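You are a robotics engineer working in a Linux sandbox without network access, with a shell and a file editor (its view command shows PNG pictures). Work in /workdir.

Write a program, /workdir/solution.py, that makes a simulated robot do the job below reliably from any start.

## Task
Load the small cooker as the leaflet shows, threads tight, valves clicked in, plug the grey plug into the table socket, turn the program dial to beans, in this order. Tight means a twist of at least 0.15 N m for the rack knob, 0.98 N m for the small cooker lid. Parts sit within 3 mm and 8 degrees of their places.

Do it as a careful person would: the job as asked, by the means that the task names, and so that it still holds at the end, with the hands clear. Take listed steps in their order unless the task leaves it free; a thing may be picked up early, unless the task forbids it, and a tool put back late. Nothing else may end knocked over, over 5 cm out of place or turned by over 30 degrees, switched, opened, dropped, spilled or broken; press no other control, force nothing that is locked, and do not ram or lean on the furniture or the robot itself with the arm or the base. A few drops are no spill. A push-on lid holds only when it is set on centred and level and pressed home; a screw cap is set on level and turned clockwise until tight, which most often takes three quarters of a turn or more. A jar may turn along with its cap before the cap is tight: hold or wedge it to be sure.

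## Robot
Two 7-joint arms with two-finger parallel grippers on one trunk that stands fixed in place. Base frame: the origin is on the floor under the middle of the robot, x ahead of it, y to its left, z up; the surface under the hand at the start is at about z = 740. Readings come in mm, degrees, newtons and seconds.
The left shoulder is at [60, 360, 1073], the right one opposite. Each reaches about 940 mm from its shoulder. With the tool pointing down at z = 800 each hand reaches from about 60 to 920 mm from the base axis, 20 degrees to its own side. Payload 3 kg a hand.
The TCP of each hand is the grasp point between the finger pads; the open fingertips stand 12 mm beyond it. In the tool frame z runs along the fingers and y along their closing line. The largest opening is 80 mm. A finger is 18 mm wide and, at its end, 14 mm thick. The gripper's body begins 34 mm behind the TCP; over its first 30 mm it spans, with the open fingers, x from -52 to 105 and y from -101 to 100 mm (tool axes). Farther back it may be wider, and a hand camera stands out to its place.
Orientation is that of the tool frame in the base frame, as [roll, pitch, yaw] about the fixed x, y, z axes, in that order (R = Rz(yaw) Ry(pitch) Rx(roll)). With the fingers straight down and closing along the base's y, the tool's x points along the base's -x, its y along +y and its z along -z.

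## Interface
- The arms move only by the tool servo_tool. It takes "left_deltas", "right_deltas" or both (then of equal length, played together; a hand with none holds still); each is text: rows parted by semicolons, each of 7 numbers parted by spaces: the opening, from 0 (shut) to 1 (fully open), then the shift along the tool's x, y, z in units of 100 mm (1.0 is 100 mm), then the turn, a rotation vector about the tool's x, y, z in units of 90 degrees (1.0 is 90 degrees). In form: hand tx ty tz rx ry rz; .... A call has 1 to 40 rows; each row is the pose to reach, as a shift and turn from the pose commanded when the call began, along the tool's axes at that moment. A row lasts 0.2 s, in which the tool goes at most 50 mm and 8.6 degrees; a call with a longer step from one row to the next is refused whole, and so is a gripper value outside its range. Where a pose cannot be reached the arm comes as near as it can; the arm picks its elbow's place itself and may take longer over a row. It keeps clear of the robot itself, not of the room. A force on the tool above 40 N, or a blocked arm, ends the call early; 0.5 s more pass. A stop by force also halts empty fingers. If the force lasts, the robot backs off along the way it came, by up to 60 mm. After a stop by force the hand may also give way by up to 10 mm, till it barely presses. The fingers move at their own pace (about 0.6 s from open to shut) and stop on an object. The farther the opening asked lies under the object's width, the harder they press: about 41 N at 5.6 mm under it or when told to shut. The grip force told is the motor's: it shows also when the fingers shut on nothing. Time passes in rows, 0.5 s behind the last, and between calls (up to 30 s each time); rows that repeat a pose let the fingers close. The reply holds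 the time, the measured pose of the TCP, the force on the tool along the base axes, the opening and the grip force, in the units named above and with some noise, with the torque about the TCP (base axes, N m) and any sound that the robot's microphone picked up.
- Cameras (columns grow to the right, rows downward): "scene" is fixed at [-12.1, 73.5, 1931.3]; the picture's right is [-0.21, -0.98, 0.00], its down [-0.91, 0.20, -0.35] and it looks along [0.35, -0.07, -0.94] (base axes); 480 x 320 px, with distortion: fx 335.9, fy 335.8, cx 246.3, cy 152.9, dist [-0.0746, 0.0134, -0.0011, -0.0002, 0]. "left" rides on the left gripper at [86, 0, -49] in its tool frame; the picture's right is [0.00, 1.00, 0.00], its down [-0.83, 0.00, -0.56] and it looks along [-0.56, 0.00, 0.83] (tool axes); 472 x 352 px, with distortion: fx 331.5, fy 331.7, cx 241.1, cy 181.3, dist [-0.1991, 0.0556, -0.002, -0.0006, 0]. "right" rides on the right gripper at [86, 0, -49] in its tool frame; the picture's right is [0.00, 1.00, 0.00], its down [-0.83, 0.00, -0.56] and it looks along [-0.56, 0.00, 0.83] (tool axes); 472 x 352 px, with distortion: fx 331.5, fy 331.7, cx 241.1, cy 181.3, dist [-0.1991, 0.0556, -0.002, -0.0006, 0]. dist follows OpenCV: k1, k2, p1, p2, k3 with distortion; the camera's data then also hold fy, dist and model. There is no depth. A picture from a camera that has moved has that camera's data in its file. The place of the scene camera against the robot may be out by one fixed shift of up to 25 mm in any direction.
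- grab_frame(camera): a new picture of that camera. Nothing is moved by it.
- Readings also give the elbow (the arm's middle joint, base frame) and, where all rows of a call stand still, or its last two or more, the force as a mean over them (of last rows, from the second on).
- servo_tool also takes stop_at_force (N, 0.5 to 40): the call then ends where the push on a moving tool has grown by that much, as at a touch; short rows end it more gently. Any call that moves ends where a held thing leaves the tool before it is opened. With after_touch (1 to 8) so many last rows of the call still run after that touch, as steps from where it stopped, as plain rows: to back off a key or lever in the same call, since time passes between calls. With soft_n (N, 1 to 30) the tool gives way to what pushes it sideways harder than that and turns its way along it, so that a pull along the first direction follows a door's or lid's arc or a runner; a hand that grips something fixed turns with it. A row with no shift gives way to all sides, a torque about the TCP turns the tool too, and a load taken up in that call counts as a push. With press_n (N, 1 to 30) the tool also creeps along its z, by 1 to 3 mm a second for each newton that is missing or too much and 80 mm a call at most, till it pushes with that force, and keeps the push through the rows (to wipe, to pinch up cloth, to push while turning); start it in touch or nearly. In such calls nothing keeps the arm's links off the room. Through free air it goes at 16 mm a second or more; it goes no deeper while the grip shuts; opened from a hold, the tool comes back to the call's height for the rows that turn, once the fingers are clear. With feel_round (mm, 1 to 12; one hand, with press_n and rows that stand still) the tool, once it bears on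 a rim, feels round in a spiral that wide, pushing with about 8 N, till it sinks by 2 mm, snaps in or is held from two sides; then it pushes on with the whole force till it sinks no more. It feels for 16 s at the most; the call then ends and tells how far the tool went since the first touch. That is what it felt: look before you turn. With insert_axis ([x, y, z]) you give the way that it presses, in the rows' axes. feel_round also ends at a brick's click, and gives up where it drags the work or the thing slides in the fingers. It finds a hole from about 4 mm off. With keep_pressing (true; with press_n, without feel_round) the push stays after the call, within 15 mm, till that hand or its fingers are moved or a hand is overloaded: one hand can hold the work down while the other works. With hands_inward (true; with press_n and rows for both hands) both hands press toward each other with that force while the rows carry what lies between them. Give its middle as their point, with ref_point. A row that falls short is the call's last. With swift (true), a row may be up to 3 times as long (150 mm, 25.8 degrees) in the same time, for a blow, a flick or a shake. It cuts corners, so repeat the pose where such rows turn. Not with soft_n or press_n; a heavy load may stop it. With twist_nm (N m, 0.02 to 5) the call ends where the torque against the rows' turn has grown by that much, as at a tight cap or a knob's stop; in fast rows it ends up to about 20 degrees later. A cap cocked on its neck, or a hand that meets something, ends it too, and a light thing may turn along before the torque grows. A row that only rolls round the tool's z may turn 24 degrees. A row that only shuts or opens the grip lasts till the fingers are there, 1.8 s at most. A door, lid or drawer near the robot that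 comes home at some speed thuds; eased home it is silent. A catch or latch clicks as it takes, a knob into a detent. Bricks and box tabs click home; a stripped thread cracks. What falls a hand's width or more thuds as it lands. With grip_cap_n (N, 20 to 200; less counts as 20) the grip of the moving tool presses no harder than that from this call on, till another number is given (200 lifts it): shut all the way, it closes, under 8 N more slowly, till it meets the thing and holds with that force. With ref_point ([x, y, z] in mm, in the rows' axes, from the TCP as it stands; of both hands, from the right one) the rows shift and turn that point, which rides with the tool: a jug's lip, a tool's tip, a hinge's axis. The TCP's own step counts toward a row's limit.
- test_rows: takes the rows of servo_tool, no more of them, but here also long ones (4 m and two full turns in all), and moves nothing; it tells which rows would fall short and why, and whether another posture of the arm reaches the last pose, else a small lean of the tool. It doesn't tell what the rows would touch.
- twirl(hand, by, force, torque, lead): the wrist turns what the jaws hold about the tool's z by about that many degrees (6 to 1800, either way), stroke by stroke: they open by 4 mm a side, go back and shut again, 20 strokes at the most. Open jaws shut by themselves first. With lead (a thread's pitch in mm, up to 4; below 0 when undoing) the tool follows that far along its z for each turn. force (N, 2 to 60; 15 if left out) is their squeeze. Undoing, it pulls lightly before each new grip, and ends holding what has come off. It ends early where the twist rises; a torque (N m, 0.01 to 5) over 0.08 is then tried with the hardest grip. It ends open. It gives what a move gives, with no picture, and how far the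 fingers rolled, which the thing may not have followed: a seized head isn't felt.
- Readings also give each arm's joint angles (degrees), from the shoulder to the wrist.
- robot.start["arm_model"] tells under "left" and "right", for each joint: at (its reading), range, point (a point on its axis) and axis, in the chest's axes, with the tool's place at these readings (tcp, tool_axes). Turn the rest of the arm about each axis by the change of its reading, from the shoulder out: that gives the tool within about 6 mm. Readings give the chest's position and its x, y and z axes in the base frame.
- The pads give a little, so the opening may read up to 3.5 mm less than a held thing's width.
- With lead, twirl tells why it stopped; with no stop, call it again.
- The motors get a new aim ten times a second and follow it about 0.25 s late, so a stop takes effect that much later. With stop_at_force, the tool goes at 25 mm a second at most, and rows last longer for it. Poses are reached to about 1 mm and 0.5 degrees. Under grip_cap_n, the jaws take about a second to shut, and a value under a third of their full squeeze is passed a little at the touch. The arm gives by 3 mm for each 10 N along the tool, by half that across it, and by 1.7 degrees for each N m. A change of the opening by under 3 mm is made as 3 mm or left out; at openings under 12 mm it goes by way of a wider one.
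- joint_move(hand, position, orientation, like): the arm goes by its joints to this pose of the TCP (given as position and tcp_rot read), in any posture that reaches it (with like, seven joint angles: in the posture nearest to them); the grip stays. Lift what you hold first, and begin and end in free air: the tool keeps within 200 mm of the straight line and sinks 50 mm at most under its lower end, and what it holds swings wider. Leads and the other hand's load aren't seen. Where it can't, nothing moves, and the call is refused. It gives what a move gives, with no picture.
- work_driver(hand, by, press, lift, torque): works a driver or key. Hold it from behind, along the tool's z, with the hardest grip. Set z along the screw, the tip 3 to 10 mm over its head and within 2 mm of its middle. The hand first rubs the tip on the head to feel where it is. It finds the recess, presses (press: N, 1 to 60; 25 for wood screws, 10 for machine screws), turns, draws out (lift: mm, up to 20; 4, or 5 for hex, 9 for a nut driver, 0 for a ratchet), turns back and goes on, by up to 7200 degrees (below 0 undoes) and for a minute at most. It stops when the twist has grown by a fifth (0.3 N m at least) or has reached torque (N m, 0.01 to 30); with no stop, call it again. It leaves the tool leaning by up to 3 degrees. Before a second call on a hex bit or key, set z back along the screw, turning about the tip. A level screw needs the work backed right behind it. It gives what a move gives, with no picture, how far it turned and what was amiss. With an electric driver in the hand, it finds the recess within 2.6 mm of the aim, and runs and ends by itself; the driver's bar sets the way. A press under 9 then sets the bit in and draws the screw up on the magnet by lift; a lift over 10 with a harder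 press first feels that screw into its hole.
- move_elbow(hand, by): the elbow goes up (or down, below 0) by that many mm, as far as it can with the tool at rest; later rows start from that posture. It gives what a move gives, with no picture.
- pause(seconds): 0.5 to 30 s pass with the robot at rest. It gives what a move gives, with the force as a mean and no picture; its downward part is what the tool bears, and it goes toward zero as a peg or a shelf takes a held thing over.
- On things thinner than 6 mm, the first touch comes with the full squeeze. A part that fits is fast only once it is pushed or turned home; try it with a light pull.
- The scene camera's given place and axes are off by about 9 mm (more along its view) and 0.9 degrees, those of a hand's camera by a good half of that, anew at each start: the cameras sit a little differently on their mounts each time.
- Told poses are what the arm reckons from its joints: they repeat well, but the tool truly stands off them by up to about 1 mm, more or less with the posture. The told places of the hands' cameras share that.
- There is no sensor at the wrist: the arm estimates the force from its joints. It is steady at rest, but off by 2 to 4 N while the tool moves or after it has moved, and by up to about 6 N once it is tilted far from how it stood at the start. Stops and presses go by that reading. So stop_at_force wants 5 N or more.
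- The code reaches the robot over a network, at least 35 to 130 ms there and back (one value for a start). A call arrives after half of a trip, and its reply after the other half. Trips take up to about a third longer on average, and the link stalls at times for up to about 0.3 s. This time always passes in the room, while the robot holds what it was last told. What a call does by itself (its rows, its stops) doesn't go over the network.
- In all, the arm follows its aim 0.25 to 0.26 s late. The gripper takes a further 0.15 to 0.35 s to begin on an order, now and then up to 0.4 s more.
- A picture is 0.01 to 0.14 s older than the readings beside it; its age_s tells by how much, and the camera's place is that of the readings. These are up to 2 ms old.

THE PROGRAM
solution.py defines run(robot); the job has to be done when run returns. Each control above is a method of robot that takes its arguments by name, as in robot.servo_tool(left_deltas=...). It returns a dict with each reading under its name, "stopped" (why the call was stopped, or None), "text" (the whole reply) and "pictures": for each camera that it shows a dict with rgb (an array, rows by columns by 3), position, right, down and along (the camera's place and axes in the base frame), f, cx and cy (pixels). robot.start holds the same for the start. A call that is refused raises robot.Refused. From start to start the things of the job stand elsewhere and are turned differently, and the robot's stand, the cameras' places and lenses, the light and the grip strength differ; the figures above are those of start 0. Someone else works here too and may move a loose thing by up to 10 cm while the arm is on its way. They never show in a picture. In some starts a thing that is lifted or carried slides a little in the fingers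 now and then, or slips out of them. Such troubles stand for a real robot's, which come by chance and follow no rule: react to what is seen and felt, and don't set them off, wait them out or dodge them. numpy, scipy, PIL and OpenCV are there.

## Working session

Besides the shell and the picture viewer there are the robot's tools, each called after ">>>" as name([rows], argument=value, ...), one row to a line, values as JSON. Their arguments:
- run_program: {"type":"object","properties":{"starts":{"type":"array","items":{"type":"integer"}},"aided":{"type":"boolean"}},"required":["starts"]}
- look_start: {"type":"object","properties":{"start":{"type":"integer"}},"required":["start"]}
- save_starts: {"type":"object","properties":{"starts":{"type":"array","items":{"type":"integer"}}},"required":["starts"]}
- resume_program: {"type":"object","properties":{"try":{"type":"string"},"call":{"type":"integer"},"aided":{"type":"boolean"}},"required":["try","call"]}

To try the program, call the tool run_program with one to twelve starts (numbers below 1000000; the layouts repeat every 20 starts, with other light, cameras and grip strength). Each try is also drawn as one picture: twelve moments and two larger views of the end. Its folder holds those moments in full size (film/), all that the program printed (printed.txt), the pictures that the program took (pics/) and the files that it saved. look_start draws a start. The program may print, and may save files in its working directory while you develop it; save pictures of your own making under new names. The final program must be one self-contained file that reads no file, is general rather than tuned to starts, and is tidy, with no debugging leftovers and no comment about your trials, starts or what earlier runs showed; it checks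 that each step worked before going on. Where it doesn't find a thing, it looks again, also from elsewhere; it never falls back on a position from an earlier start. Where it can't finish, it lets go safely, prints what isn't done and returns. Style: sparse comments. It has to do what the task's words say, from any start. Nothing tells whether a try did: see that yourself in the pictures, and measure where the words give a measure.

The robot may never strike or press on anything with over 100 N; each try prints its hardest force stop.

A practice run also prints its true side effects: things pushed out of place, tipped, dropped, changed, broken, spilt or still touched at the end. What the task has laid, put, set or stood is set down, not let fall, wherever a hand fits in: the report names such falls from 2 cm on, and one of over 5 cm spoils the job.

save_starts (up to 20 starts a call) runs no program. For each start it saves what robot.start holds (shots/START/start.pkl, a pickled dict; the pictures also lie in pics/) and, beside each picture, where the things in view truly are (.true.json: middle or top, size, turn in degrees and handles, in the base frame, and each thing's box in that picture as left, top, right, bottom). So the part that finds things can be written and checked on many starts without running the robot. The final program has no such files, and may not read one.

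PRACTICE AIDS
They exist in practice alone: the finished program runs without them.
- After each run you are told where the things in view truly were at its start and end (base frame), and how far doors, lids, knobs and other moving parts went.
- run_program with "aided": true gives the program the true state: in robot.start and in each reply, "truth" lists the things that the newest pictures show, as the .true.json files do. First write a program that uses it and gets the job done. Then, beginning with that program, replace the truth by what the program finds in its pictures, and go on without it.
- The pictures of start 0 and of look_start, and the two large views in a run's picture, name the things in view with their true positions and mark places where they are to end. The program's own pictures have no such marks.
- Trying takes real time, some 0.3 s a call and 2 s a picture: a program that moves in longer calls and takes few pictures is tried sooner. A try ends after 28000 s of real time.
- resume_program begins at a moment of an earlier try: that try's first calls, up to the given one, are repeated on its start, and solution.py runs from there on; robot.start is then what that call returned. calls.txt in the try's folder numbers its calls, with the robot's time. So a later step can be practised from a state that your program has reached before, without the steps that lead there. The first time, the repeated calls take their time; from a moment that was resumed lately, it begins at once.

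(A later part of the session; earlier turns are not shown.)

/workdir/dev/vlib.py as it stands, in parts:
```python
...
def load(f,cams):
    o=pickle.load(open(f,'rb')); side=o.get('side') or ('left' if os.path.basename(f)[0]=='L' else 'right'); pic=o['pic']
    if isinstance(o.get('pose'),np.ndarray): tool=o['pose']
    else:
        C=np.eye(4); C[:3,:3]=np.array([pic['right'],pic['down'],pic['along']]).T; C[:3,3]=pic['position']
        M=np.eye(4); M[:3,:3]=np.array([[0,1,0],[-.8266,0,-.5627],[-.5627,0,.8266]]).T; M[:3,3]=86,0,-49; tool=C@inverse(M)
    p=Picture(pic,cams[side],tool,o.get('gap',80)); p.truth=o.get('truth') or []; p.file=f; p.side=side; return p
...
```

```bash
cd /workdir && cat src/e_job.py; cat dev/hooks.py dev/x2.py dev/e8.py dev/vlib.py dev/build.sh dev/lg.sh dev/offline.py
```

```text
UP, DOWN = vec(0, 0, 1), vec(0, 0, -1)
HOVER = 70
# Heights over the cooker's foot at which the stacked parts sit.
SEATED = {'pot': 60, 'rack': 63, 'bean pan': 79, 'rice pan': 121, 'knob': 163, 'lid': 186}
SMALL = ('knob', 'steam valve', 'float valve', 'drip cup')


def about(frame, rotation, T):
    return frame @ rotation @ inverse(frame) @ T


def nearest(poses, T):
    return min(poses, key=lambda other: norm(rotvec_of(inverse(T) @ other)))


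def aligned(name, T, like):
    """T turned about the part's own axis, as far as the part's symmetry allows, to be nearest to like."""
    if name in SYMMETRY or lean_of(T) > 45:
        return nearest(spins(name, T), like)
    return T @ turn(z=bearing((inverse(T) @ like)[:3, 0]))


class Job:
    def __init__(self, robot):
        self.link, self.world = Link(robot), World()
        self.left, self.right = self.arms = [Arm(self.link, side, self.world) for side in ('left', 'right')]
        self.sight = Sight(self.link, self.world)
        self.done = []

    def park(self, arm):
        side = 1 if arm is self.left else -1
        if arm.pose[1, 3] * side < 540 or arm.pose[2, 3] < 1100:
            arm.travel(shift(400, 600 * side, 1150) @ pointing(35 * side))

    def use(self, arm):
        self.park(self.right if arm is self.left else self.left)
        return arm

    def seat(self, name):
        return self.world['cooker'] @ shift(z=SEATED[name])

    # Taking hold of things

    def fetch(self, name, goals, grips=None):
        """Picks the part up with a grip that serves for one of the goals; returns the plan."""
        grips = grips or GRIPS[name]
        for _ in range(6):
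            plan = make_plan(self.world, self.arms, name, goals, grips)
            if (plan is None or plan.cost > 30) and self.make_room(name, goals, grips, plan):
                continue
            if plan is None:
                raise Failed('there is no way to take the %s' % name)
            if self.take(name, plan):
                return plan
        raise Failed('the %s could not be picked up' % name)

    def take(self, name, plan):
        arm, grip = self.use(plan.arm), plan.grip
        arm.opening = grip.opening
        arm.travel(backed(plan.take, HOVER), plan.path()[1:])
        expected = plan.take @ inverse(grip.tool)
        if not self.sight.refresh(arm, name):
            self.search(name)
            return False
        found = aligned(name, self.world[name], expected)
        if norm(place_of(found) - place_of(expected)) > 15 or norm(rotvec_of(inverse(expected) @ found)) > 12:
            return False
        take = found @ grip.tool
        if self.world.room_at([take], hand_points(grip.opening), [name], floor=15)[0] < 0:
            return False
        arm.go(backed(take, 32))
        arm.line(take, 5, stop_at_force=9)
        if arm.off(take) < 5:
            arm.jaws(0, grip_cap_n=25 if name == 'drip cup' else 200)
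        if abs(arm.gap - grip.width) > 3:
            arm.jaws(grip.opening)
            arm.line(backed(take, HOVER), 20)
            return False
        arm.load, arm.width = name, arm.gap
        arm.in_hand = inverse(grip.tool) @ np.eye(4)
        del self.world[name]
        arm.play(way_out(self.world, arm))
        self.check_hold(arm)
        return True

    def check_hold(self, arm):
        if abs(arm.gap - arm.width) > 2:
            raise Failed('the %s has slipped' % arm.load)
        self.sight.check_load(arm)

    def let_go(self, arm, wider=14, way=None):
        name, resting = arm.load, arm.load_pose
        arm.jaws(arm.gap + wider)
        arm.load, self.world[name] = None, resting
        arm.line(backed(arm.pose, HOVER) if way is None else shift(*way * HOVER) @ arm.pose, 25)

    def make_room(self, name, goals, grips, direct):
        """Moves the part to a free spot from which it is easier to take, or else a neighbour out of its way."""
        if name not in SMALL + ('spoon',):
            return False
        spots = free_spots(self.world, name)
        for spot in spots[:8]:
            later = make_plan(World(self.world, **{name: spot}), self.arms, name, goals, grips)
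            if later and later.cost < 22:
                plan = make_plan(self.world, self.arms, name, spins(name, spot), loose_grips(name))
                if plan and plan.cost < (direct.cost - 8 if direct else 1000):
                    return self.move_aside(name, plan)
                if plan is None:
                    break
        neighbours = [other for other in SMALL if other != name and other in self.world and other not in self.done]
        neighbours.sort(key=lambda other: norm(place_of(self.world[other]) - place_of(self.world[name])))
        for other in neighbours if direct is None else ():
            if norm(place_of(self.world[other]) - place_of(self.world[name])) < 150:
                far = [T for T in free_spots(self.world, other) if norm(place_of(T) - place_of(self.world[name])) > 200]
                plan = make_plan(self.world, self.arms, other, far[:16], loose_grips(other))
                if plan:
                    return self.move_aside(other, plan)
        return False

    def move_aside(self, name, plan):
        if self.take(name, plan):
            arm = plan.arm
            arm.travel(raised(plan.leave, 50), [plan.leave])
            self.check_hold(arm)
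            arm.go(raised(plan.leave, 10))
            arm.touch(DOWN * 10.5, 6, 2)
            self.let_go(arm)
            self.sight.refresh(arm, name)
        return True

    def search(self, name):
        self.sight.refresh(self.left, name)

    # Putting them in

    def bring(self, name, goal, entry, grips=None, way=DOWN):
        """Fetches the part and holds it entry mm short of goal(); returns the arm and the tool's pose at the goal."""
        plan = self.fetch(name, spins(name, goal()), grips)
        arm = plan.arm
        arm.travel(shift(*-way * (entry + 25)) @ plan.leave, [plan.leave])
        self.check_hold(arm)
        home = aligned(name, goal(), plan.leave @ arm.in_hand) @ inverse(arm.in_hand)
        arm.go(shift(*-way * entry) @ home)
        return arm, home

    def lower(self, arm, home, slack, width, force=8):
        """Lowers the load to home, feeling round where it lands on an edge."""
        for _ in range(3):
            arm.touch(DOWN * (arm.short_of(home, DOWN) + 8), force, 5)
            if arm.short_of(home, DOWN) < slack:
                return
            arm.feel(DOWN, 10, width)
            if arm.short_of(home, DOWN) < slack:
                return
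        raise Failed('the %s does not go in' % arm.load)

    def confirm(self, arm, name, goal, tolerance=3):
        self.world[name] = goal
        self.sight.refresh(arm, name)
        say('CONFIRM', name, place_of(self.world[name]) - place_of(goal))

    def load_pot(self):
        arm, home = self.bring('pot', lambda: raised(self.seat('pot'), 12), 123)
        self.lower(arm, home, 6, 6, 10)
        self.let_go(arm, 26, UP)
        self.confirm(arm, 'pot', self.seat('pot'))

    def load_rack(self):
        arm, home = self.bring('rack', lambda: self.seat('rack') @ turn(z=30), 150)
        self.lower(arm, home, 6, 3)
        self.let_go(arm, 30)
        self.confirm(arm, 'rack', self.seat('rack'))

    def on_post(self, name):
        return put_at(self.seat(name), vec(*self.world['rack'][:2, 3], self.seat(name)[2, 3]))

    def load_pan(self, name):
        arm, home = self.bring(name, lambda: raised(self.on_post('rice pan'), 2), 84)
        self.lower(arm, home, 6, 5)
        self.let_go(arm, 25)
        self.confirm(arm, name, self.on_post(name))

    def screw_knob(self):
        arm, home = self.bring('knob', lambda: self.on_post('knob'), 18, GRIPS['knob'][:1])
        arm.touch(DOWN * 20, 6, 2)
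        say('knob short', arm.short_of(home, DOWN))
        for _ in range(3):
            reply = self.link.call('twirl', hand=arm.side, by=1200, force=20, torque=.25, lead=1)
            arm.opening = arm.gap
            self.sight.refresh(arm, 'rack')
            if reply['stopped']:
                break
        self.let_go(arm)
        self.confirm(arm, 'knob', self.on_post('knob'))

    def lock_lid(self):
        arm, home = self.bring('lid', lambda: self.seat('lid') @ turn(z=-54), 22)
        self.lower(arm, home, 5, 5, 14)
        axis = shift(*place_of(self.world['cooker']))
        rest = arm.reading('moment')[2]
        for stroke in (30, 10, 5, 5, 4, 4, 4):
            rows = [about(axis, turn(z=-a), arm.pose) for a in np.linspace(0, stroke, stroke // 3 + 2)[1:]]
            arm.play(rows + rows[-1:] * 3, press_n=16)
            if arm.reading('moment')[2] - rest > 1.35:
                break
        self.let_go(arm, 30)
        self.confirm(arm, 'lid', self.seat('lid') @ turn(z=-90))

    def fit_steam_valve(self):
        goal = lambda: self.world['lid'] @ STEAM_PIN @ shift(z=-11.5)
        arm, home = self.bring('steam valve', goal, 17)
        arm.touch(DOWN * 18, 6, 2)
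        say('steam click', arm.feel(DOWN, 22, 3))
        self.let_go(arm, 14, UP)
        self.confirm(arm, 'steam valve', goal())

    def fit_float_valve(self):
        goal = lambda: self.world['lid'] @ FLOAT_SEAT @ shift(z=-10)
        arm, home = self.bring('float valve', goal, 15)
        arm.touch(DOWN * 14, 5, 2)
        if arm.short_of(home, DOWN) > 6:
            say('float click', arm.feel(DOWN, 10, 3))
        self.let_go(arm, 12, UP)
        self.confirm(arm, 'float valve', goal())
        options = [goal() @ S @ shift(0, 7, 24 + 12) @ pointing() for S in ROUND]
        top = options[np.argmin(tool_costs(self.world, arm, 'float valve', options, 0, raised))]
        arm.opening = 0
        arm.travel(raised(top, 30), [top])
        arm.go(raised(top, 12))
        arm.touch(DOWN * 16, 6, 2)
        say('float click', arm.press(DOWN, 22))
        arm.line(raised(arm.pose, HOVER), 25)
        self.confirm(arm, 'float valve', goal())

    def stow_cup(self):
        goal = lambda: self.world['cooker'] @ CUP_HOLDER @ shift(z=-20)
        arm, home = self.bring('drip cup', goal, 28)
        self.lower(arm, home, 10, 3, 6)
        self.let_go(arm)
        self.confirm(arm, 'drip cup', goal())

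    def stow_spoon(self):
        goal = lambda: self.world['cooker'] @ SPOON_HOLDER @ shift(z=-45)
        arm, home = self.bring('spoon', goal, 53)
        self.lower(arm, home, 15, 4, 6)
        self.let_go(arm)
        self.confirm(arm, 'spoon', goal())

    def plug_in(self):
        goal = lambda: self.world['socket'] @ shift(-3, 0, 34.8)
        way = self.world['socket'][:3, 0]
        arm, home = self.bring('plug', goal, 26, way=way)
        arm.touch(way * 28, 7, 2)
        say('plug click', arm.feel(way, 30, 3))
        self.let_go(arm, 18)
        self.confirm(arm, 'plug', goal())

    def set_dial(self):
        arm = self.use(self.right)
        pivot = self.world['cooker'] @ DIAL

        def tool(roll, back=0):
            return pivot @ turn(x=roll) @ shift(-20 - back) @ pointing(180, -75)

        arm.opening = 55
        arm.travel(tool(0, 50), [tool(-40), tool(40)])
        for first, last, opening in [(-30, 42, 55), (-48, 42, 36), (-48, 6, 55)]:
            arm.opening = opening
            arm.go(tool(first, 26))
            arm.line(tool(first), 5, stop_at_force=8)
            arm.jaws(0, grip_cap_n=20)
            arm.line(tool(last), 5, 5)
            arm.jaws(opening)
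            arm.line(tool(last, 26), 10)
        arm.go(tool(0, 60))
        self.sight.refresh(arm, 'dial')

    def steps(self):
        return [('pot', self.load_pot), ('rack', self.load_rack),
                ('bean pan', lambda: self.load_pan('bean pan')), ('rice pan', lambda: self.load_pan('rice pan')),
                ('knob', self.screw_knob), ('lid', self.lock_lid), ('steam valve', self.fit_steam_valve),
                ('float valve', self.fit_float_valve), ('drip cup', self.stow_cup), ('spoon', self.stow_spoon),
                ('plug', self.plug_in), ('dial', self.set_dial)]


# ---------------- dev hooks
import pickle, time
np.set_printoptions(precision=1, suppress=True, linewidth=200)
NAMES = {'small cooker': 'cooker', 'small inner pot': 'pot', 'pan rack': 'rack', 'rack knob': 'knob', 'small cooker lid': 'lid', 'rice spoon': 'spoon', 'grey plug': 'plug', 'table socket': 'socket', 'pin block': 'block', 'program dial': 'dial'}
TRUTH = {}; LOG = []; NCALL = [0]; VERB = [False]; DEV = {}
def note_truth(reply):
    for t in reply.get('truth') or []: TRUTH[NAMES.get(t['name'], t['name'])] = t
def true_pose(name):
    t = TRUTH[name]; c = vec(*t['centre']); yaw = t.get('yaw', 0); foot = shift(c[0], c[1], t.get('foot_top_z', [0])[0])
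    lying = turn(y=-90)
    if name == 'cooker': return shift(2, 2) @ foot
    if name == 'dial': return shift(c[0] + 7, c[1], 827) @ turn(x=t.get('now', 0) - 120)
    if name in ('leaflet', 'block'): return shift(c[0], c[1], TABLE)
    if name == 'socket': return shift(c[0] - 11.5, c[1], TABLE)
    if name == 'plug': return foot @ turn(z=yaw + 90) @ shift(7.5)
    if name == 'spoon' and t['tilt'] > 60: return shift(*c) @ turn(z=yaw + 90) @ lying @ shift(z=-85)
    if name == 'float valve' and t['tilt'] > 60: return shift(*c) @ turn(z=yaw + 180) @ lying @ shift(z=-12)
    return foot @ turn(z=yaw)
_call = Link.call
def call(self, control, **a):
    NCALL[0] += 1; before = {s: self.readings[s + '_joint angles'] for s in ('left', 'right')}
    r = _call(self, control, **a); note_truth(r)
    side = a.get('hand') or a.get('camera') or ('left' if 'left_deltas' in a else 'right')
    if control != 'grab_frame':
        LOG.append((control, side, a, before.get(side), r.get(side + '_joint angles')))
        extra = [l for l in r['text'].split('\n') if l and not l.startswith(('left', 'right', 'chest', 'time_s'))]
        if side + '_position' in r: DEV['log'].write('#%d t%.0f %s %s %s p%s r%s F%s M%s gap %s q%s %s\n' % (NCALL[0], r['time_s'], control[:6], side[0], {k: v for k, v in a.items() if not k.endswith('deltas') and k not in ('hand', 'position', 'orientation', 'like')} or '', r[side + '_position'], r[side + '_tcp_rot'], r[side + '_contact_force'], r[side + '_moment'], r[side + '_finger_gap'], np.round(r[side + '_joint angles']).astype(int).tolist(), ' | '.join(extra)))
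        else: DEV['log'].write('#%d %s %s\n' % (NCALL[0], control, r['text']))
        DEV['log'].flush()
    return r
Link.call = call
DEV['log'] = open('log.txt', 'w')
def say(*a):
    print(*a, file=DEV['log'], flush=True)
def snap(arm, name, *things):
    o = arm.link.call('grab_frame', camera=arm.side); pic = o['pictures'][arm.side]; name = '%03d_%s' % (NCALL[0], name)
    pickle.dump(dict(pic=pic, pose=arm.pose, gap=arm.gap, truth=o.get('truth'), side=arm.side), open(name + '.pkl', 'wb')); cv2.imwrite(name + '.png', pic['rgb'][..., ::-1])
    for t in o.get('truth') or []:
        if NAMES.get(t['name'], t['name']) in things: say('    TRUTH', name, t['name'], t['centre'], t.get('yaw'), t.get('tilt'), t.get('foot_top_z'), t.get('now', ''))
class Sight:
    def __init__(s, link, world): s.link, s.world = link, world
    def refresh(s, arm, name):
        snap(arm, name[:5] + '_look', name, 'cooker' if name in ('lid', 'dial') else '', 'knob' if name == 'rack' else '')
        for k in list(s.world):
            if k in TRUTH and k not in ('dial',):
                T = true_pose(k)
                if k != name and norm(place_of(T) - place_of(s.world[k])) > 6: say('MOVED', k, place_of(T) - place_of(s.world[k]))
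                s.world[k] = T
        return True
    def check_load(s, arm):
        snap(arm, arm.load[:5] + '_held', arm.load)
        t = TRUTH[arm.load]; say('   expected foot', place_of(arm.load_pose), 'true foot', place_of(true_pose(arm.load)))
_take = Job.take
def take(s, name, p):
    say('PLAN', name, p.arm.side, '%.1f' % p.cost, place_of(p.take), place_of(p.leave), round(180 - lean_of(p.take))); r = _take(s, name, p)
    if not r: say('TAKE FAILED')
    return r
Job.take = take
def run(robot):
    note_truth(robot.start); j = Job(robot); w = j.world
    def sync():
        for k in TRUTH:
            if k in SHAPES: w[k] = true_pose(k)
    sync(); c = w['cooker']; w.update(dial=c, leaflet=c @ shift(288), socket=c @ shift(190.5, -420), block=c @ shift(-220, -35))
    try:
        j.use(j.left).travel(shift(400, 130, 1200) @ pointing(0, -25)); snap(j.left, 'over'); sync()
        for name, step in j.steps():
            say('STEP', name)
            try: step(); j.done.append(name)
            except Failed as e:
                say('FAILED', name, e); print('FAILED', name, e)
                for a in j.arms:
                    if a.load:
                        snap(a, 'fail', a.load); j.let_go(a)
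                if name in ('pot', 'rack', 'lid'): break
        for a in j.arms: j.park(a)
    finally:
        pickle.dump(LOG, open('calls.pkl', 'wb'))
class Sight:
    def __init__(s, link, world): pass
MOUNT = shift(86, 0, -49) @ turn(y=-34) @ turn(z=90)
def viewing(eye, yaw, slant):
    T = pointing(yaw, slant - 34)
    return shift(*(eye - place_of(T @ MOUNT))) @ T
def watching(target, distance, yaw, slant):
    return viewing(target - distance * pointing(yaw, slant)[:3, 2], yaw, slant)
def run(robot):
    note_truth(robot.start); j = Job(robot); w = j.world
    def views(arm, L, tag):
        for i, T in enumerate(L):
            arm.travel(T); snap(arm, '%s%s%d' % (arm.side[0].upper(), tag, i))
    def outer(s): return [viewing(vec(440, 480 * s, 1270), 0, 0), viewing(vec(400, 480 * s, 1250), -10 * s, 33)]
    def inner(s): return [viewing(vec(440, 130 * s, 1270), -40 * s, 5), viewing(vec(400, 130 * s, 1250), 10 * s, 30)]
    def close(s):
        c = place_of(true_pose('cooker'))
        return [watching(c + vec(-90, 0, 100), 390, 25 * s, 33), watching(c + vec(-40, 0, 130), 380, -75 * s, 30)]
    views(j.left, outer(1), 'o'); views(j.right, outer(-1), 'o'); views(j.right, inner(-1), 'i'); views(j.right, close(-1), 'c'); j.park(j.right)
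    views(j.left, inner(1), 'i'); views(j.left, close(1), 'c')
    if abs(robot.start['left_position'][0] - 548) < 25:
        arm = j.left
        for label, goals in [('fine', [shift(400, 300, 1100) @ pointing()]), ('far', [shift(1100, 300, 1100) @ pointing()]),
                             ('base', [shift(300, -200, 900) @ pointing(), shift(150, -330, 850) @ pointing()]), ('spin', [arm.pose @ turn(z=a) for a in (100, 200, 300)])]:
            for kind in (0, 1):
                rows = goals if kind else stations([arm.pose] + goals, 45, 8)[1:][:40]
                try: r = robot.test_rows(**arm.rows(rows)); print(label, kind, len(rows), {k: v for k, v in r.items() if not k.startswith(('left_', 'right_', 'chest'))})
                except robot.Refused as e: print(label, 'refused', e)
exec(open('/workdir/dev/offline.py').read())
np.set_printoptions(precision=2, suppress=True, linewidth=200)
def truth_world(truth, prior=None):
    TRUTH.clear(); note_truth({'truth':truth}); w=World()
    for k in TRUTH:
        if k in MODELS and k!='leaflet':
            w[k]=true_pose(k)
    return w
def load(f,cams):
    o=pickle.load(open(f,'rb')); side=o.get('side') or ('left' if os.path.basename(f)[0]=='L' else 'right'); pic=o['pic']
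    if isinstance(o.get('pose'),np.ndarray): tool=o['pose']
    else:
        C=np.eye(4); C[:3,:3]=np.array([pic['right'],pic['down'],pic['along']]).T; C[:3,3]=pic['position']
        M=np.eye(4); M[:3,:3]=np.array([[0,1,0],[-.8266,0,-.5627],[-.5627,0,.8266]]).T; M[:3,3]=86,0,-49; tool=C@inverse(M)
    p=Picture(pic,cams[side],tool,o.get('gap',80)); p.truth=o.get('truth') or []; p.file=f; p.side=side; return p
def overlay(p,items,world,sc=2,gam=.7,crop=None):
    im=cv2.resize((255*(p.rgb[...,::-1]/255.)**gam).astype(np.uint8),None,fx=sc,fy=sc,interpolation=cv2.INTER_CUBIC); us=[]
    for name,T in items:
        e,s,_=p.features(name,T,world); m=MODELS[name]
        for u in p.project(carry(T,m.points[e]))[0]:
            cv2.circle(im,tuple(np.round((u+.5)*sc-.5).astype(int).tolist()),1,(255,0,255),-1); us.append((u+.5)*sc)
    if crop:
        us=np.array(us) if us else np.zeros((1,2)); im=cv2.getRectSubPix(im,crop,tuple(np.round((us.min(0)+us.max(0))/2).tolist()))
    im=np.ascontiguousarray(im[::-1,::-1]); cv2.putText(im,'/'.join(getattr(p,'file','').split('/')[-2:])[:-4],(3,12),0,.4,(0,255,255),1); return im
def sheet(L,cols,out='/workdir/tmp/m.png'):
    while len(L)%cols: L.append(L[0]*0)
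    cv2.imwrite(out,np.vstack([np.hstack(L[i:i+cols]) for i in range(0,len(L),cols)]))
FLAT=(3,3,0,0,0,3)

def dataset(d):
    cams={'left':Camera(),'right':Camera()}; S=[]; shared={}; last=World()
    files=sorted(glob.glob(d+'/[LR]_*.pkl')+glob.glob(d+'/*_look.pkl')+glob.glob(d+'/*_over.pkl')*('009' not in d))
    for f in files:
        p=load(f,cams); w=truth_world(p.truth)
        for k in list(w):
            t=TRUTH[k]
            if (k in('float valve','spoon') and 5<t['tilt']<85) or (k not in ('float valve','spoon','plug','dial','socket') and t.get('tilt',0)>2): del w[k]
            elif k=='float valve' and t['tilt']>60 and t['foot_top_z']!=[740,754]: del w[k]
        last.update(w); last['leaflet']=last['cooker']@shift(288) if 'cooker' in last else np.eye(4); p.world=World(last); p.items=[]
        for k,T in w.items():
            if k=='dial' and 'cooker' not in w: continue
            key=(k,)+tuple(T.round(1).ravel())
            up=T[2,3]>760 and k!='dial'
            u=shared.setdefault(key,Unknown(k,T,(1,1,.5*up,0,0,2) if k!='dial' else (1,1,1,1,0,0)))
            if p.features(k,T,p.world)[2]>.3: p.items.append(u); S.append((p,u))
    return cams,S
_features=Picture.features
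Picture.features=lambda s,name,T,world:_features(s,name,T,getattr(s,'world',world))

def survey_set(d):
    cams={'left':Camera(),'right':Camera()}
    P=[load(f,cams) for f in sorted(glob.glob(d+'/*_[LR][oic][01].pkl'))]; w=World()
    for p in P: w.update(truth_world(p.truth))
    w['leaflet']=w['cooker']@shift(288); w['dial']=w['cooker']@DIAL@turn(x=-120)
    return cams,P,w
SURVEYS=[d for d in sorted(glob.glob('/workdir/runs/01[23]_start*')) if len(glob.glob(d+'/*_L*.pkl'))>5]
def calibrated(d):
    cams,P,w=survey_set(d)
    for dd,errs,ww in pickle.load(open('/workdir/tmp/survey_fits.pkl','rb')):
        if dd==d:
            for k in cams: cams[k].error=errs[k].copy(); cams[k].offset=nudge(errs[k])
            return cams,P,World(ww)
def err(name,T,R):
    if T is None: return np.array([999,0])
    m=MODELS[name].middle; sym={'rack':120,'block':90,'drip cup':180}.get(name,360); a=bearing((T@inverse(R))[:3,0])
    if name in('pot','bean pan','rice pan','knob','steam valve'): a=0; m=m*vec(0,0,1)
    if name in('rack','block','drip cup'): m=m*vec(0,0,1)
    return np.array([norm(carry(T,m)-carry(R,m)),(a+sym/2)%sym-sym/2])
#!/bin/bash
cd /workdir; cat src/[a-z]_*.py "$@" > solution.py; python -m py_compile solution.py && wc -l solution.py
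#!/bin/bash
sed -e 's/; the commanded pose.*//' -e 's/servo_ //' -e 's/the force on the tool changed by as much as was asked/FORCE/' -e "s/'insert_axis': \[[^]]*\]//" -e 's/, /,/g' -e 's/(\(left\|right\) hand)//' /workdir/runs/$1/log.txt | cut -c1-${2:-300}
import os,sys,glob,json,pickle,time
os.chdir('/workdir/tmp')
exec(''.join(open(f).read() for f in sorted(glob.glob('/workdir/src/[a-z]_*.py')))+open('/workdir/dev/hooks.py').read())
class Fake:
    def __init__(s,n):
        s.start=pickle.load(open(f'/workdir/shots/{n}/start.pkl','rb'))
def layout(n):
    TRUTH.clear()
    for f in glob.glob(f'/workdir/shots/{n}/**/*.true.json',recursive=True):
        d=json.load(open(f)); note_truth({'truth':d if isinstance(d,list) else d.get('things',d)})
    for f in glob.glob(f'/workdir/runs/009_start{n}/[LR]_*.pkl'): note_truth(pickle.load(open(f,'rb')))
    w=World({k:true_pose(k) for k in TRUTH if k in SHAPES}); c=w['cooker']; w['dial']=c@DIAL
    w.setdefault('leaflet',c@shift(288)); w.setdefault('socket',c@shift(190.5,-420)); w.setdefault('block',c@shift(-220,-35))
    link=Link(Fake(n)); return w,[Arm(link,s,w) for s in ('left','right')]
def describe(T):
    z=T[:3,2]; return 'p%s tilt %.0f to az %.0f, cam az %.0f z%.1f'%(place_of(T).round(),180-lean_of(T),bearing(z),bearing(T[:3,0]),T[2,0])
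```

```bash
cd /workdir && for s in 0 1 3 4 6 7; do echo "=== $s"; dev/lg.sh 011_start$s 260 | grep -B4 -A1 "FAILED" | grep -v TRUTH | head -24; done
```

```text
=== 0
#56 t118 l  p[304.3,502.7,817.2] r[179.9,0.4,68.0] F[0.7,1.3,1.9] M[-0.02,0.13,-0.07] gap 54.7 q[31,-8,-74,174,-40,11,-116] 
#57 t119 l {'stop_at_force': 9} p[304.0,503.0,816.0] r[-180.0,0.4,68.1] F[0.4,1.5,1.5] M[-0.04,0.05,-0.05] gap 54.7 q[32,-7,-75,174,-38,11,-117] 
#58 t120 l  p[304.1,502.9,816.1] r[-180.0,0.4,68.0] F[0.6,1.3,1.3] M[-0.03,0.06,-0.04] gap 54.7 q[32,-7,-75,174,-38,11,-117] 
#59 t121 l  p[304.1,503.2,855.8] r[-179.9,-0.1,68.0] F[0.7,0.6,-1.9] M[0.02,0.15,-0.25] gap 54.7 q[15,-24,-61,174,-51,28,-109] 
TAKE FAILED
PLAN rice pan left 61.3 [304.  503.  785.5] [491.   26.  908.5] 0
--
#65 t132 l  p[304.1,503.0,817.8] r[179.9,0.2,67.8] F[0.2,0.8,-1.0] M[0.02,0.06,-0.07] gap 54.7 q[30,-8,-73,174,-40,11,-116] 
#66 t133 l {'stop_at_force': 9} p[304.1,503.3,815.6] r[179.9,0.2,67.8] F[1.0,0.8,-1.2] M[0.07,0.19,-0.06] gap 54.7 q[32,-7,-75,174,-38,10,-117] 
#67 t134 l  p[304.1,503.3,815.6] r[180.0,0.2,67.8] F[1.1,0.7,-1.4] M[0.08,0.21,-0.07] gap 54.7 q[32,-7,-75,174,-38,10,-117] 
#68 t136 l  p[303.5,503.6,855.7] r[-179.9,-0.3,68.3] F[1.4,2.3,-1.1] M[-0.21,-0.02,-0.23] gap 54.7 q[14,-24,-61,174,-51,28,-109] 
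TAKE FAILED
PLAN rice pan left 61.3 [304.  503.  785.5] [491.   26.  908.5] 0
--
#74 t146 l  p[303.8,502.8,818.1] r[179.9,0.2,67.6] F[1.1,1.0,0.5] M[-0.11,0.14,-0.04] gap 54.7 q[30,-8,-74,174,-41,11,-115] 
#75 t147 l {'stop_at_force': 9} p[303.6,502.6,817.0] r[179.9,0.1,67.7] F[0.6,1.5,0.3] M[-0.14,0.17,-0.01] gap 54.7 q[31,-8,-74,174,-40,11,-116] 
#76 t149 l  p[303.7,502.6,817.0] r[179.9,0.1,67.7] F[0.8,1.3,0.1] M[-0.12,0.19,-0.01] gap 54.7 q[31,-8,-74,174,-40,11,-116] 
#77 t150 l  p[304.3,503.3,855.8] r[180.0,-0.1,68.0] F[2.6,0.9,-0.7] M[-0.04,0.32,-0.17] gap 54.7 q[15,-24,-62,174,-51,28,-109] 
TAKE FAILED
PLAN rice pan left 61.3 [304.  503.  785.5] [491.   26.  908.5] 0
--
#83 t161 l  p[304.2,502.1,817.0] r[179.9,0.0,68.0] F[0.8,1.9,3.7] M[-0.13,-0.01,0.04] gap 54.7 q[31,-7,-74,174,-40,11,-115] 
#84 t162 l {'stop_at_force': 9} p[304.0,502.2,817.0] r[180.0,-0.1,68.0] F[0.9,1.9,3.6] M[-0.13,0.01,0.04] gap 54.7 q[30,-7,-74,174,-40,11,-115] 
#85 t163 l  p[304.0,502.2,817.0] r[180.0,0.0,68.0] F[1.2,2.0,3.5] M[-0.14,0.03,0.04] gap 54.7 q[30,-7,-74,174,-40,11,-115] 
=== 1
#137 t404 l  p[364.5,-279.2,803.6] r[-179.8,-55.0,-15.3] F[-1.6,3.0,-2.3] M[-0.2,-0.37,-0.35] gap 39.7 q[78,46,-9,98,-89,38,-46] 
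PLAN steam valve right 5.6 [ 420. -294.  758.] [596.6 -59.  991.9] 0
#139 t408 l  p[364.5,-279.0,881.4] r[-179.8,-54.9,-15.4] F[-1.7,2.9,-2.1] M[-0.26,-0.4,-0.19] gap 39.7 q[77,36,-8,103,-84,39,-54] 
FAILED steam valve servo_tool was refused: row 1 steps farther than a row can; nothing moved
STEP float valve
PLAN float valve left 6.9 [333.9  86.  755.6] [339.  186.  755.6] 20
#141 t410 l  p[364.3,-279.0,882.0] r[-179.8,-55.0,-15.3] F[-1.9,2.3,-1.8] M[-0.21,-0.35,-0.14] gap 31.5 q[77,36,-8,103,-84,39,-54] 
FAILED float valve servo_tool was refused: row 1 steps farther than a row can; nothing moved
STEP drip cup
--
#145 t415 joint_ l  p[491.1,-122.4,947.2] r[163.9,-53.9,38.3] F[1.9,6.5,-2.5] M[-0.5,-0.45,-0.49] gap 31.5 q[61,25,-2,110,-71,58,-42] stops so far: 1,the hardest at 47 N | stopped : the force on the tool passed its limit at 47 N (the readings are from after th
#146 t421 l  p[432.8,352.5,1151.0] r[176.2,-18.0,-86.9] F[0.7,-0.1,-0.3] M[0.05,-0.03,-0.12] gap 31.5 q[96,-99,-50,132,-53,112,-209] stops so far: 1,the hardest at 47 N
#147 t422 l  p[432.8,352.5,1151.0] r[176.2,-18.0,-86.9] F[0.5,0.1,-0.1] M[-0.03,0.03,-0.04] gap 31.5 q[96,-99,-50,132,-53,112,-209] stops so far: 1,the hardest at 47 N
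#148 t423 l  p[432.2,353.6,1152.0] r[175.9,-17.4,-87.1] F[1.1,0.4,0.2] M[-0.02,0.0,-0.18] gap 31.5 q[96,-99,-49,131,-53,113,-209] stops so far: 1,the hardest at 47 N
FAILED drip cup the left hand did not get there (out of reach)
STEP spoon
--
#158 t444 r  p[428.7,-562.6,809.7] r[-179.7,28.3,-147.8] F[2.6,-0.8,0.0] M[0.09,0.22,0.0] gap 17.2 q[12,18,-42,148,88,35,-141] stops so far: 1,the hardest at 47 N
   expected foot [ 517.8 -506.9  801. ] true foot [ 518.1 -507.   800. ]
#160 t450 r  p[474.3,102.8,1008.2] r[179.2,-61.8,-61.4] F[-0.2,0.1,-0.3] M[-0.03,0.08,-0.04] gap 0.0 q[45,41,26,79,-60,111,-42] stops so far: 1,the hardest at 47 N | stopped in row 24 : the held thing left the tool
FAILED spoon the right hand was stopped on its way (stopped in row 24 : the held thing left the tool
=== 3
CONFIRM plug [0.  0.  0.2]
STEP dial
#222 t598 r  p[521.7,-543.4,1190.0] r[-179.9,-33.2,0.1] F[1.1,0.0,0.9] M[0.08,0.24,-0.01] gap 55.4 q[45,-55,-56,136,-50,52,-168] 
FAILED dial joint_move was refused: it found no way there; nothing moved
=== 4
#164 t482 l {'stop_at_force': 9} p[433.6,244.7,755.9] r[-180.0,-35.3,179.0] F[-2.2,-0.5,1.1] M[0.17,-0.24,-0.19] gap 32.4 q[-34,42,44,130,-25,59,31] 
#165 t484 l {'grip_cap_n': 200} p[433.6,244.7,755.9] r[-180.0,-35.3,179.0] F[-2.3,-0.8,0.8] M[0.2,-0.24,-0.22] gap 22.8 q[-34,42,44,130,-26,59,31] 
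#166 t486 l  p[433.6,244.7,755.9] r[-180.0,-35.3,179.0] F[-2.3,-0.8,0.9] M[0.19,-0.24,-0.22] gap 31.6 q[-34,42,44,130,-26,59,31] 
#167 t487 l  p[474.1,243.8,813.7] r[-179.9,-35.0,179.0] F[-3.0,-0.5,-0.7] M[0.18,-0.36,-0.1] gap 31.6 q[-36,38,49,124,-21,68,29] 
TAKE FAILED
PLAN float valve left 8.9 [434.  244.8 756.3] [595.9  26.5 993.3] 35
#168 t489 l  p[474.1,243.8,813.6] r[-180.0,-35.0,179.0] F[-3.0,-0.6,-0.7] M[0.19,-0.37,-0.11] gap 31.6 q[-36,38,49,124,-21,68,29] 
TAKE FAILED
PLAN float valve left 24.9 [409.1 243.6 756.3] [602.5  23.8 993.3] 35
--
#171 t497 joint_ l  p[369.7,238.2,1189.9] r[-179.8,-35.0,7.9] F[-1.3,3.1,0.6] M[-0.28,0.01,-0.27] gap 31.6 q[50,-62,-13,157,-42,65,-119] 
#172 t500 l  p[369.0,236.9,1019.8] r[-179.9,-35.0,7.9] F[0.2,1.9,1.8] M[-0.15,0.19,-0.13] gap 31.6 q[64,-62,-40,174,-76,58,-94] 
#173 t500 l  p[369.1,237.6,1018.5] r[-179.9,-35.0,8.0] F[-0.9,1.2,1.1] M[-0.06,0.09,-0.12] gap 31.6 q[65,-62,-41,174,-77,59,-94] 
#174 t501 l  p[369.0,237.5,1018.6] r[-179.9,-35.0,8.0] F[-1.0,1.0,1.2] M[-0.05,0.09,-0.11] gap 31.6 q[65,-62,-41,174,-77,59,-94] 
FAILED float valve the left hand did not get there (out of reach)
STEP drip cup
=== 6
#138 t430 r {'stop_at_force': 6} p[420.4,-293.8,774.3] r[180.0,0.1,-90.1] F[-1.2,-0.6,0.2] M[0.15,-0.18,0.02] gap 39.8 q[30,16,-12,158,30,7,-102] stopped in row 7 : FORCE
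#139 t431 r  p[420.4,-293.8,774.3] r[180.0,0.1,-90.1] F[-1.2,-0.2,-0.4] M[0.15,-0.19,0.02] gap 53.8 q[30,16,-12,158,30,7,-102] 
#140 t432 r  p[420.2,-293.5,844.1] r[-180.0,0.1,-90.2] F[-1.4,0.2,-1.2] M[0.18,-0.22,-0.13] gap 53.8 q[42,-1,-32,162,-1,18,-79] 
FAILED float valve there is no way to take the float valve
STEP drip cup
=== 7
#66 t124 l {'stop_at_force': 9} p[362.6,113.7,757.2] r[179.8,-0.1,132.0] F[-0.1,-0.6,1.9] M[0.12,0.02,0.06] gap 50.2 q[30,21,5,154,-21,6,7] 
#67 t126 l {'grip_cap_n': 200} p[362.5,113.7,757.2] r[179.8,-0.1,132.0] F[-0.1,-0.5,1.8] M[0.11,0.02,0.06] gap 0.0 q[30,21,5,154,-21,6,7] 
#68 t127 l  p[362.5,113.7,757.2] r[179.8,-0.1,132.0] F[0.1,-0.6,2.0] M[0.13,0.04,0.06] gap 49.9 q[30,21,5,154,-21,6,7] 
#69 t129 l  p[361.9,113.5,826.6] r[179.8,0.1,132.0] F[-0.8,-1.4,-0.1] M[0.08,-0.18,-0.18] gap 49.9 q[20,6,18,158,-8,16,-3] 
TAKE FAILED
PLAN knob left 5.3 [362. 114. 757.] [592. -25. 920.] 0
#70 t131 l  p[362.4,114.0,827.0] r[-179.7,-0.1,132.0] F[-0.7,-1.5,0.5] M[0.13,0.09,-0.03] gap 49.9 q[19,6,18,158,-6,17,-5] 
TAKE FAILED
PLAN knob left 4.1 [403.  49. 757.] [592. -25. 920.] 0
--
#199 t540 r {'stop_at_force': 6} p[521.5,104.8,973.5] r[-179.9,-62.4,-62.8] F[2.9,1.6,3.9] M[0.03,0.54,-0.32] gap 17.1 q[38,52,36,71,-72,115,-43] stopped in row 2 : FORCE
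#200 t556 r {'press_n': 10,'feel_round': 4,} p[520.2,102.2,972.8] r[-179.3,-62.4,-63.6] F[5.2,3.3,9.0] M[0.14,0.32,-0.27] gap 17.1 q[38,51,35,72,-70,114,-42] the right tool went since the first touch: [-1.1,-2.8,-0.4]
#201 t558 r {'stop_at_force': 6} p[520.0,101.9,973.0] r[-179.5,-62.3,-63.5] F[2.7,2.4,4.1] M[0.03,0.47,-0.31] gap 17.1 q[38,51,34,72,-70,114,-42] stopped in row 2 : FORCE
#202 t574 r {'press_n': 10,'feel_round': 4,} p[517.2,98.9,972.7] r[-179.4,-62.9,-62.5] F[4.5,-0.2,8.9] M[0.0,0.43,-0.28] gap 17.1 q[39,49,33,74,-69,112,-42] the right tool went since the first touch: [-2.7,-3.0,0.2]
FAILED spoon the spoon does not go in
```

```bash
cd /workdir && dev/lg.sh 011_start1 330 | awk '/STEP steam/,/STEP float/' | grep -v TRUTH | cut -c1-230; dev/lg.sh 011_start1 420 | awk '/STEP spoon/,/STEP dial/' | sed 's/stops so far: 1,the hardest at 47 N//' | head -24; python - <<'E'
import pickle
s=pickle.load(open('/workdir/shots/0/start.pkl','rb'))
print({k:(v if k not in('pictures','arm_model','text') else '..') for k,v in s.items()}.keys())
for k,v in s['arm_model']['left'].items(): print(k,v)
E
```

```text
STEP steam valve
PLAN drip cup left 4.4 [351.  31. 774.] [460. 276. 774.] 0
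#103 t341 r  p[520.2,-19.2,1189.2] r[179.6,0.2,63.6] F[0.4,-0.6,0.8] M[0.02,0.07,-0.11] gap 56.3 q[106,55,-107,95,53,101,119] 
#104 t346 joint_ r  p[399.6,-600.0,1190.0] r[179.9,0.1,144.9] F[1.8,-0.1,1.3] M[0.12,0.26,-0.02] gap 56.3 q[-30,-26,-4,128,-2,78,2] 
#105 t347 r  p[400.0,-600.1,1150.4] r[179.9,0.1,144.9] F[2.2,-0.8,-0.4] M[0.2,0.13,-0.13] gap 56.3 q[-30,-26,-4,133,-2,73,2] 
#106 t348 r  p[400.1,-600.3,1149.2] r[-179.9,-0.4,145.5] F[1.2,-1.2,0.6] M[0.24,0.09,-0.07] gap 56.3 q[-30,-26,-4,133,-2,73,1] 
#107 t349 r  p[399.9,-600.0,1150.3] r[179.9,0.1,144.9] F[2.1,-1.5,0.9] M[0.28,0.17,-0.1] gap 56.3 q[-30,-26,-4,133,-2,73,2] 
#108 t355 l  p[350.7,30.6,844.3] r[-179.9,-0.1,-170.1] F[1.1,1.2,0.6] M[-0.13,0.01,0.07] gap 57.5 q[-5,14,50,148,-25,25,76] 
#110 t357 l  p[351.9,31.4,806.0] r[-179.9,-0.1,-170.0] F[0.4,0.2,1.5] M[-0.15,-0.08,0.04] gap 57.5 q[3,21,39,146,-36,21,85] 
#111 t359 l {'stop_at_force': 9} p[350.8,30.8,774.4] r[179.6,0.0,-170.0] F[-0.8,0.6,-0.9] M[-0.08,-0.3,0.08] gap 57.5 q[10,26,31,144,-44,19,91] 
#112 t361 l {'grip_cap_n': 25} p[350.8,30.8,774.5] r[179.6,0.0,-170.0] F[-0.9,0.3,-0.9] M[-0.05,-0.3,0.08] gap 39.9 q[10,26,31,144,-44,19,91] 
#113 t363 l  p[350.1,31.4,833.4] r[179.7,0.2,-170.0] F[0.5,1.0,-0.7] M[-0.23,0.03,-0.08] gap 39.9 q[-1,15,45,148,-28,24,79] 
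   expected foot [350.2  31.6 799.4] true foot [351.  31. 799.]
#115 t366 l  p[460.6,275.9,824.0] r[-179.8,-0.1,-179.9] F[0.7,0.1,0.9] M[-0.11,0.06,0.05] gap 39.9 q[-19,10,28,154,-14,18,22] 
   expected foot [460.5 275.8 790. ] true foot [461. 276. 790.]
#117 t368 l  p[459.7,275.4,784.3] r[-180.0,0.0,-179.9] F[0.6,0.8,-0.7] M[-0.1,-0.17,0.1] gap 39.9 q[-14,18,20,152,-28,13,33] 
#118 t370 l {'stop_at_force': 6} p[459.6,275.9,774.3] r[-180.0,0.0,-179.9] F[0.9,0.6,0.8] M[-0.12,0.02,0.16] gap 39.9 q[-12,20,17,151,-31,12,35] stopped in row 7 : FORCE
#119 t371 l  p[459.6,275.9,774.3] r[-180.0,0.0,-179.9] F[1.2,0.4,0.4] M[-0.1,0.02,0.16] gap 53.8 q[-12,20,17,151,-31,12,35] 
#120 t373 l  p[459.6,275.9,844.2] r[-180.0,0.0,-179.9] F[0.6,1.0,0.2] M[-0.08,0.03,-0.06] gap 53.8 q[-24,6,34,155,-9,21,18] 
PLAN steam valve left 17.9 [383. -38. 764.] [ 420. -294.  764.] 55
#122 t380 l  p[459.3,275.6,1189.9] r[-180.0,0.0,-179.9] F[0.8,0.0,-0.6] M[-0.09,-0.08,-0.12] gap 47.9 q[-19,-31,25,128,13,80,0] 
#123 t384 joint_ l  p[328.5,-20.5,1190.0] r[-179.6,-54.9,-18.3] F[-2.0,4.4,-1.6] M[-0.1,-0.27,-0.54] gap 47.9 q[80,-35,-14,147,-71,48,-91] 
#124 t387 l  p[328.3,-21.7,804.5] r[179.5,-54.9,-17.4] F[-0.9,2.6,-1.1] M[-0.11,-0.3,-0.24] gap 47.9 q[78,20,-14,145,-124,42,-12] 
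#125 t388 l  p[329.1,-20.2,804.3] r[-179.9,-55.3,-18.2] F[-1.2,2.5,-1.4] M[-0.14,-0.32,-0.29] gap 47.9 q[78,20,-14,145,-125,42,-12] 
#127 t389 l  p[358.0,-30.4,781.8] r[-179.9,-54.8,-18.1] F[-2.1,3.5,-1.3] M[-0.2,-0.36,-0.3] gap 47.9 q[75,26,-14,140,-128,40,-10] 
#128 t391 l {'stop_at_force': 9} p[382.8,-37.6,763.8] r[-179.8,-54.8,-18.2] F[-1.6,2.8,-1.6] M[-0.24,-0.21,-0.14] gap 47.9 q[72,31,-14,135,-131,39,-8] 
#129 t393 l {'grip_cap_n': 200} p[382.8,-37.6,763.8] r[-179.8,-55.3,-18.3] F[-1.9,2.8,-1.1] M[-0.2,-0.15,-0.12] gap 25.6 q[73,31,-14,135,-131,40,-8] 
#130 t395 l  p[335.9,-22.5,798.2] r[-179.7,-55.3,-18.3] F[-1.1,1.3,-3.5] M[0.03,-0.31,-0.25] gap 25.6 q[76,22,-12,144,-126,42,-11] 
   expected foot [336.  -22.5 774.2] true foot [336. -23. 774.]
#132 t398 l  p[420.3,-293.9,814.7] r[179.3,-54.9,-14.5] F[-1.5,4.1,-2.3] M[-0.22,-0.38,-0.41] gap 25.6 q[73,49,-10,91,-87,34,-51] 
   expected foot [ 420.2 -294.1  790.7] true foot [ 421. -294.  791.]
#134 t399 l  p[419.2,-293.6,773.7] r[-179.8,-54.9,-15.3] F[-2.3,3.1,-1.5] M[-0.11,-0.29,-0.21] gap 25.6 q[74,55,-10,88,-88,35,-49] 
#135 t401 l {'stop_at_force': 6} p[419.7,-293.9,763.8] r[-179.8,-55.0,-15.3] F[-0.9,2.7,1.8] M[-0.02,-0.28,-0.23] gap 25.6 q[74,56,-10,87,-89,35,-48] 
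#136 t403 l  p[419.5,-293.7,763.3] r[-179.8,-55.0,-15.3] F[-1.4,2.9,-0.4] M[-0.03,-0.25,-0.22] gap 39.7 q[74,56,-10,87,-89,35,-48] 
#137 t404 l  p[364.5,-279.2,803.6] r[-179.8,-55.0,-15.3] F[-1.6,3.0,-2.3] M[-0.2,-0.37,-0.35] gap 39.7 q[78,46,-9,98,-89,38,-46] 
PLAN steam valve right 5.6 [ 420. -294.  758.] [596.6 -59.  991.9] 0
#139 t408 l  p[364.5,-279.0,881.4] r[-179.8,-54.9,-15.4] F[-1.7,2.9,-2.1] M[-0.26,-0.4,-0.19] gap 39.7 q[77,36,-8,103,-84,39,-54] 
FAILED steam valve servo_tool was refused: row 1 steps farther than a row can; nothing moved
STEP float valve
STEP spoon
PLAN spoon right 6.3 [ 453.  -547.6  756.3] [472.5 103.  930. ] 28
#149 t425 l  p[432.0,353.7,1189.7] r[175.9,-17.5,-87.2] F[0.3,-1.1,-1.0] M[0.19,-0.04,-0.1] gap 31.5 q[98,-94,-46,127,-49,114,-208] 
#150 t431 joint_ l  p[399.8,599.7,1189.6] r[-180.0,0.1,-145.1] F[1.0,0.6,-0.6] M[-0.11,-0.1,-0.1] gap 31.5 q[-30,-26,-4,128,-2,78,1] 
#151 t432 l  p[400.4,600.1,1150.5] r[-180.0,-0.1,-144.8] F[1.7,-0.2,-0.8] M[-0.01,0.02,-0.09] gap 31.5 q[-30,-26,-4,133,-2,73,2] 
#152 t433 l  p[400.3,600.0,1150.5] r[-180.0,-0.1,-144.8] F[1.7,-0.4,-0.8] M[0.01,0.02,-0.09] gap 31.5 q[-30,-26,-4,133,-2,73,2] 
#153 t438 r  p[424.6,-564.4,817.4] r[179.9,27.9,-148.0] F[1.8,-0.4,1.4] M[-0.03,0.13,0.07] gap 36.1 q[12,15,-42,149,85,34,-139] 
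    TRUTH 154_spoon_look rice spoon [470.0,-537.0,747.0] -58.0 90 [740.0,754.0] 
MOVED plug [38.  84.9  0. ]
MOVED cooker [47. 92.  0.]
MOVED pot [46. 88.  0.]
MOVED rack [50. 96.  0.]
MOVED bean pan [51. 96.  0.]
MOVED rice pan [50. 97.  0.]
MOVED knob [50. 96.  0.]
MOVED lid [47. 92.  0.]
#155 t439 r  p[440.6,-555.7,784.9] r[179.9,27.9,-148.0] F[1.7,-1.6,1.4] M[0.05,0.29,0.1] gap 36.1 q[12,24,-39,145,94,37,-143] 
#156 t441 r {'stop_at_force': 9} p[453.0,-548.0,756.4] r[179.9,27.9,-148.1] F[0.9,-1.0,0.6] M[0.07,0.22,0.08] gap 36.1 q[11,30,-36,142,100,39,-146] 
#157 t442 r {'grip_cap_n': 200} p[452.9,-547.9,756.4] r[-179.7,28.3,-147.8] F[0.9,-0.7,0.5] M[0.0,0.19,0.1] gap 17.2 q[11,30,-36,142,101,39,-147] 
#158 t444 r  p[428.7,-562.6,809.7] r[-179.7,28.3,-147.8] F[2.6,-0.8,0.0] M[0.09,0.22,0.0] gap 17.2 q[12,18,-42,148,88,35,-141] 
    TRUTH 159_spoon_held rice spoon [446.0,-552.0,800.0] -58.0 90 [793.0,808.0] 
   expected foot [ 517.8 -506.9  801. ] true foot [ 518.1 -507.   800. ]
#160 t450 r  p[474.3,102.8,1008.2] r[179.2,-61.8,-61.4] F[-0.2,0.1,-0.3] M[-0.03,0.08,-0.04] gap 0.0 q[45,41,26,79,-60,111,-42]  | stopped in row 24 : the held thing left the tool
FAILED spoon the right hand was stopped on its way (stopped in row 24 : the held thing left the tool
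dict_keys(['stopped', 'text', 'time_s', 'left_position', 'left_tcp_rot', 'left_contact_force', 'left_moment', 'left_finger_gap', 'left_gripper_force', 'left_joint angles', 'left_elbow', 'right_position', 'right_tcp_rot', 'right_contact_force', 'right_moment', 'right_finger_gap', 'right_gripper_force', 'right_joint angles', 'right_elbow', 'chest position', 'chest axes', 'pictures', 'arm_model'])
at [-0.47, -8.26, 4.2, 132.06, 0.73, 56.2, 3.33]
range [[-164.0, 164.0], [-99.0, 99.0], [-164.0, 164.0], [6.0, 174.0], [-164.0, 164.0], [-33.0, 179.0], [-209.0, 119.0]]
point [[60.0, 360.0, 0.0], [60.0, 360.0, 0.0], [14.6, 359.6, 312.7], [96.1, 354.3, 324.5], [460.4, 332.3, 179.4], [460.4, 332.3, 179.4], [548.2, 327.3, 72.3]]
axis [[0.0, 0.0, -1.0], [-0.0082, 1.0, 0.0], [0.1437, 0.0012, -0.9896], [0.0643, 0.9979, 0.0105], [-0.8294, 0.0476, 0.5566], [0.0572, 0.9984, -0.0001], [0.0003, 0.0001, 1.0]]
slides [False, False, False, False, False, False, False]
tcp [548.2, 327.3, -27.7]
tool_axes [[-1.0, -0.0009, 0.0003], [-0.0009, 1.0, -0.0001], [-0.0003, -0.0001, -1.0]]
```

```bash
cd /workdir && ls runs/011_start1 | head -80; ls runs/011_start1/film; cat runs/013_start*/printed.txt | head -30 | cut -c1-500
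```

```text
003_over.pkl
003_over.png
005_pot_look.pkl
005_pot_look.png
010_pot_held.pkl
010_pot_held.png
012_pot_held.pkl
012_pot_held.png
017_pot_look.pkl
017_pot_look.png
019_rack_look.pkl
019_rack_look.png
024_rack_held.pkl
024_rack_held.png
026_rack_held.pkl
026_rack_held.png
031_rack_look.pkl
031_rack_look.png
033_bean _look.pkl
033_bean _look.png
038_bean _held.pkl
038_bean _held.png
040_bean _held.pkl
040_bean _held.png
045_bean _look.pkl
045_bean _look.png
047_rice _look.pkl
047_rice _look.png
052_rice _held.pkl
052_rice _held.png
054_rice _held.pkl
054_rice _held.png
059_rice _look.pkl
059_rice _look.png
062_knob_look.pkl
062_knob_look.png
067_knob_held.pkl
067_knob_held.png
069_knob_held.pkl
069_knob_held.png
073_rack_look.pkl
073_rack_look.png
075_rack_look.pkl
075_rack_look.png
077_rack_look.pkl
077_rack_look.png
080_knob_look.pkl
080_knob_look.png
083_lid_look.pkl
083_lid_look.png
088_lid_held.pkl
088_lid_held.png
090_lid_held.pkl
090_lid_held.png
102_lid_look.pkl
102_lid_look.png
109_drip _look.pkl
109_drip _look.png
114_drip _held.pkl
114_drip _held.png
116_drip _held.pkl
116_drip _held.png
121_drip _look.pkl
121_drip _look.png
126_steam_look.pkl
126_steam_look.png
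131_steam_held.pkl
131_steam_held.png
133_steam_held.pkl
133_steam_held.png
138_steam_look.pkl
138_steam_look.png
154_spoon_look.pkl
154_spoon_look.png
159_spoon_held.pkl
159_spoon_held.png
161_fail.pkl
161_fail.png
166_plug_look.pkl
166_plug_look.png
00_0s.png
01_19s.png
02_43s.png
03_66s.png
04_83s.png
05_104s.png
06_134s.png
07_271s.png
08_333s.png
09_401s.png
10_476s.png
11_548s.png
Traceback (most recent call last):
  File "solution.py", line 342, in call
    reply = getattr(self.robot, control)(**arguments)
Refused: 1.0025 is not a number from 0 to 1

During handling of the above exception, another exception occurred:

Traceback (most recent call last):
  File "solution.py", line 1299, in run
    views(j.left, outer(1), 'o'); views(j.right, outer(-1), 'o'); views(j.right, inner(-1), 'i'); views(j.right, close(-1), 'c'); j.park(j.right)
    ~~~~~^^^^^^^^^^^^^^^^^^^^^^^
  File "solution.py", line 1293, in views
    arm.travel(T); snap(arm, '%s%s%d' % (arm.side[0].upper(), tag, i))
    ~~~~~~~~~~^^^
  File "solution.py", line 434, in travel
    reply = self.play(routes[choice] + [goal])
  File "solution.py", line 381, in play
    reply = self.link.call('servo_tool', **self.rows(poses[i:i + 40]), **options)
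  File "solution.py", line 1263, in call
    r = _call(self, control, **a); note_truth(r)
  File "solution.py", line 344, in call
```

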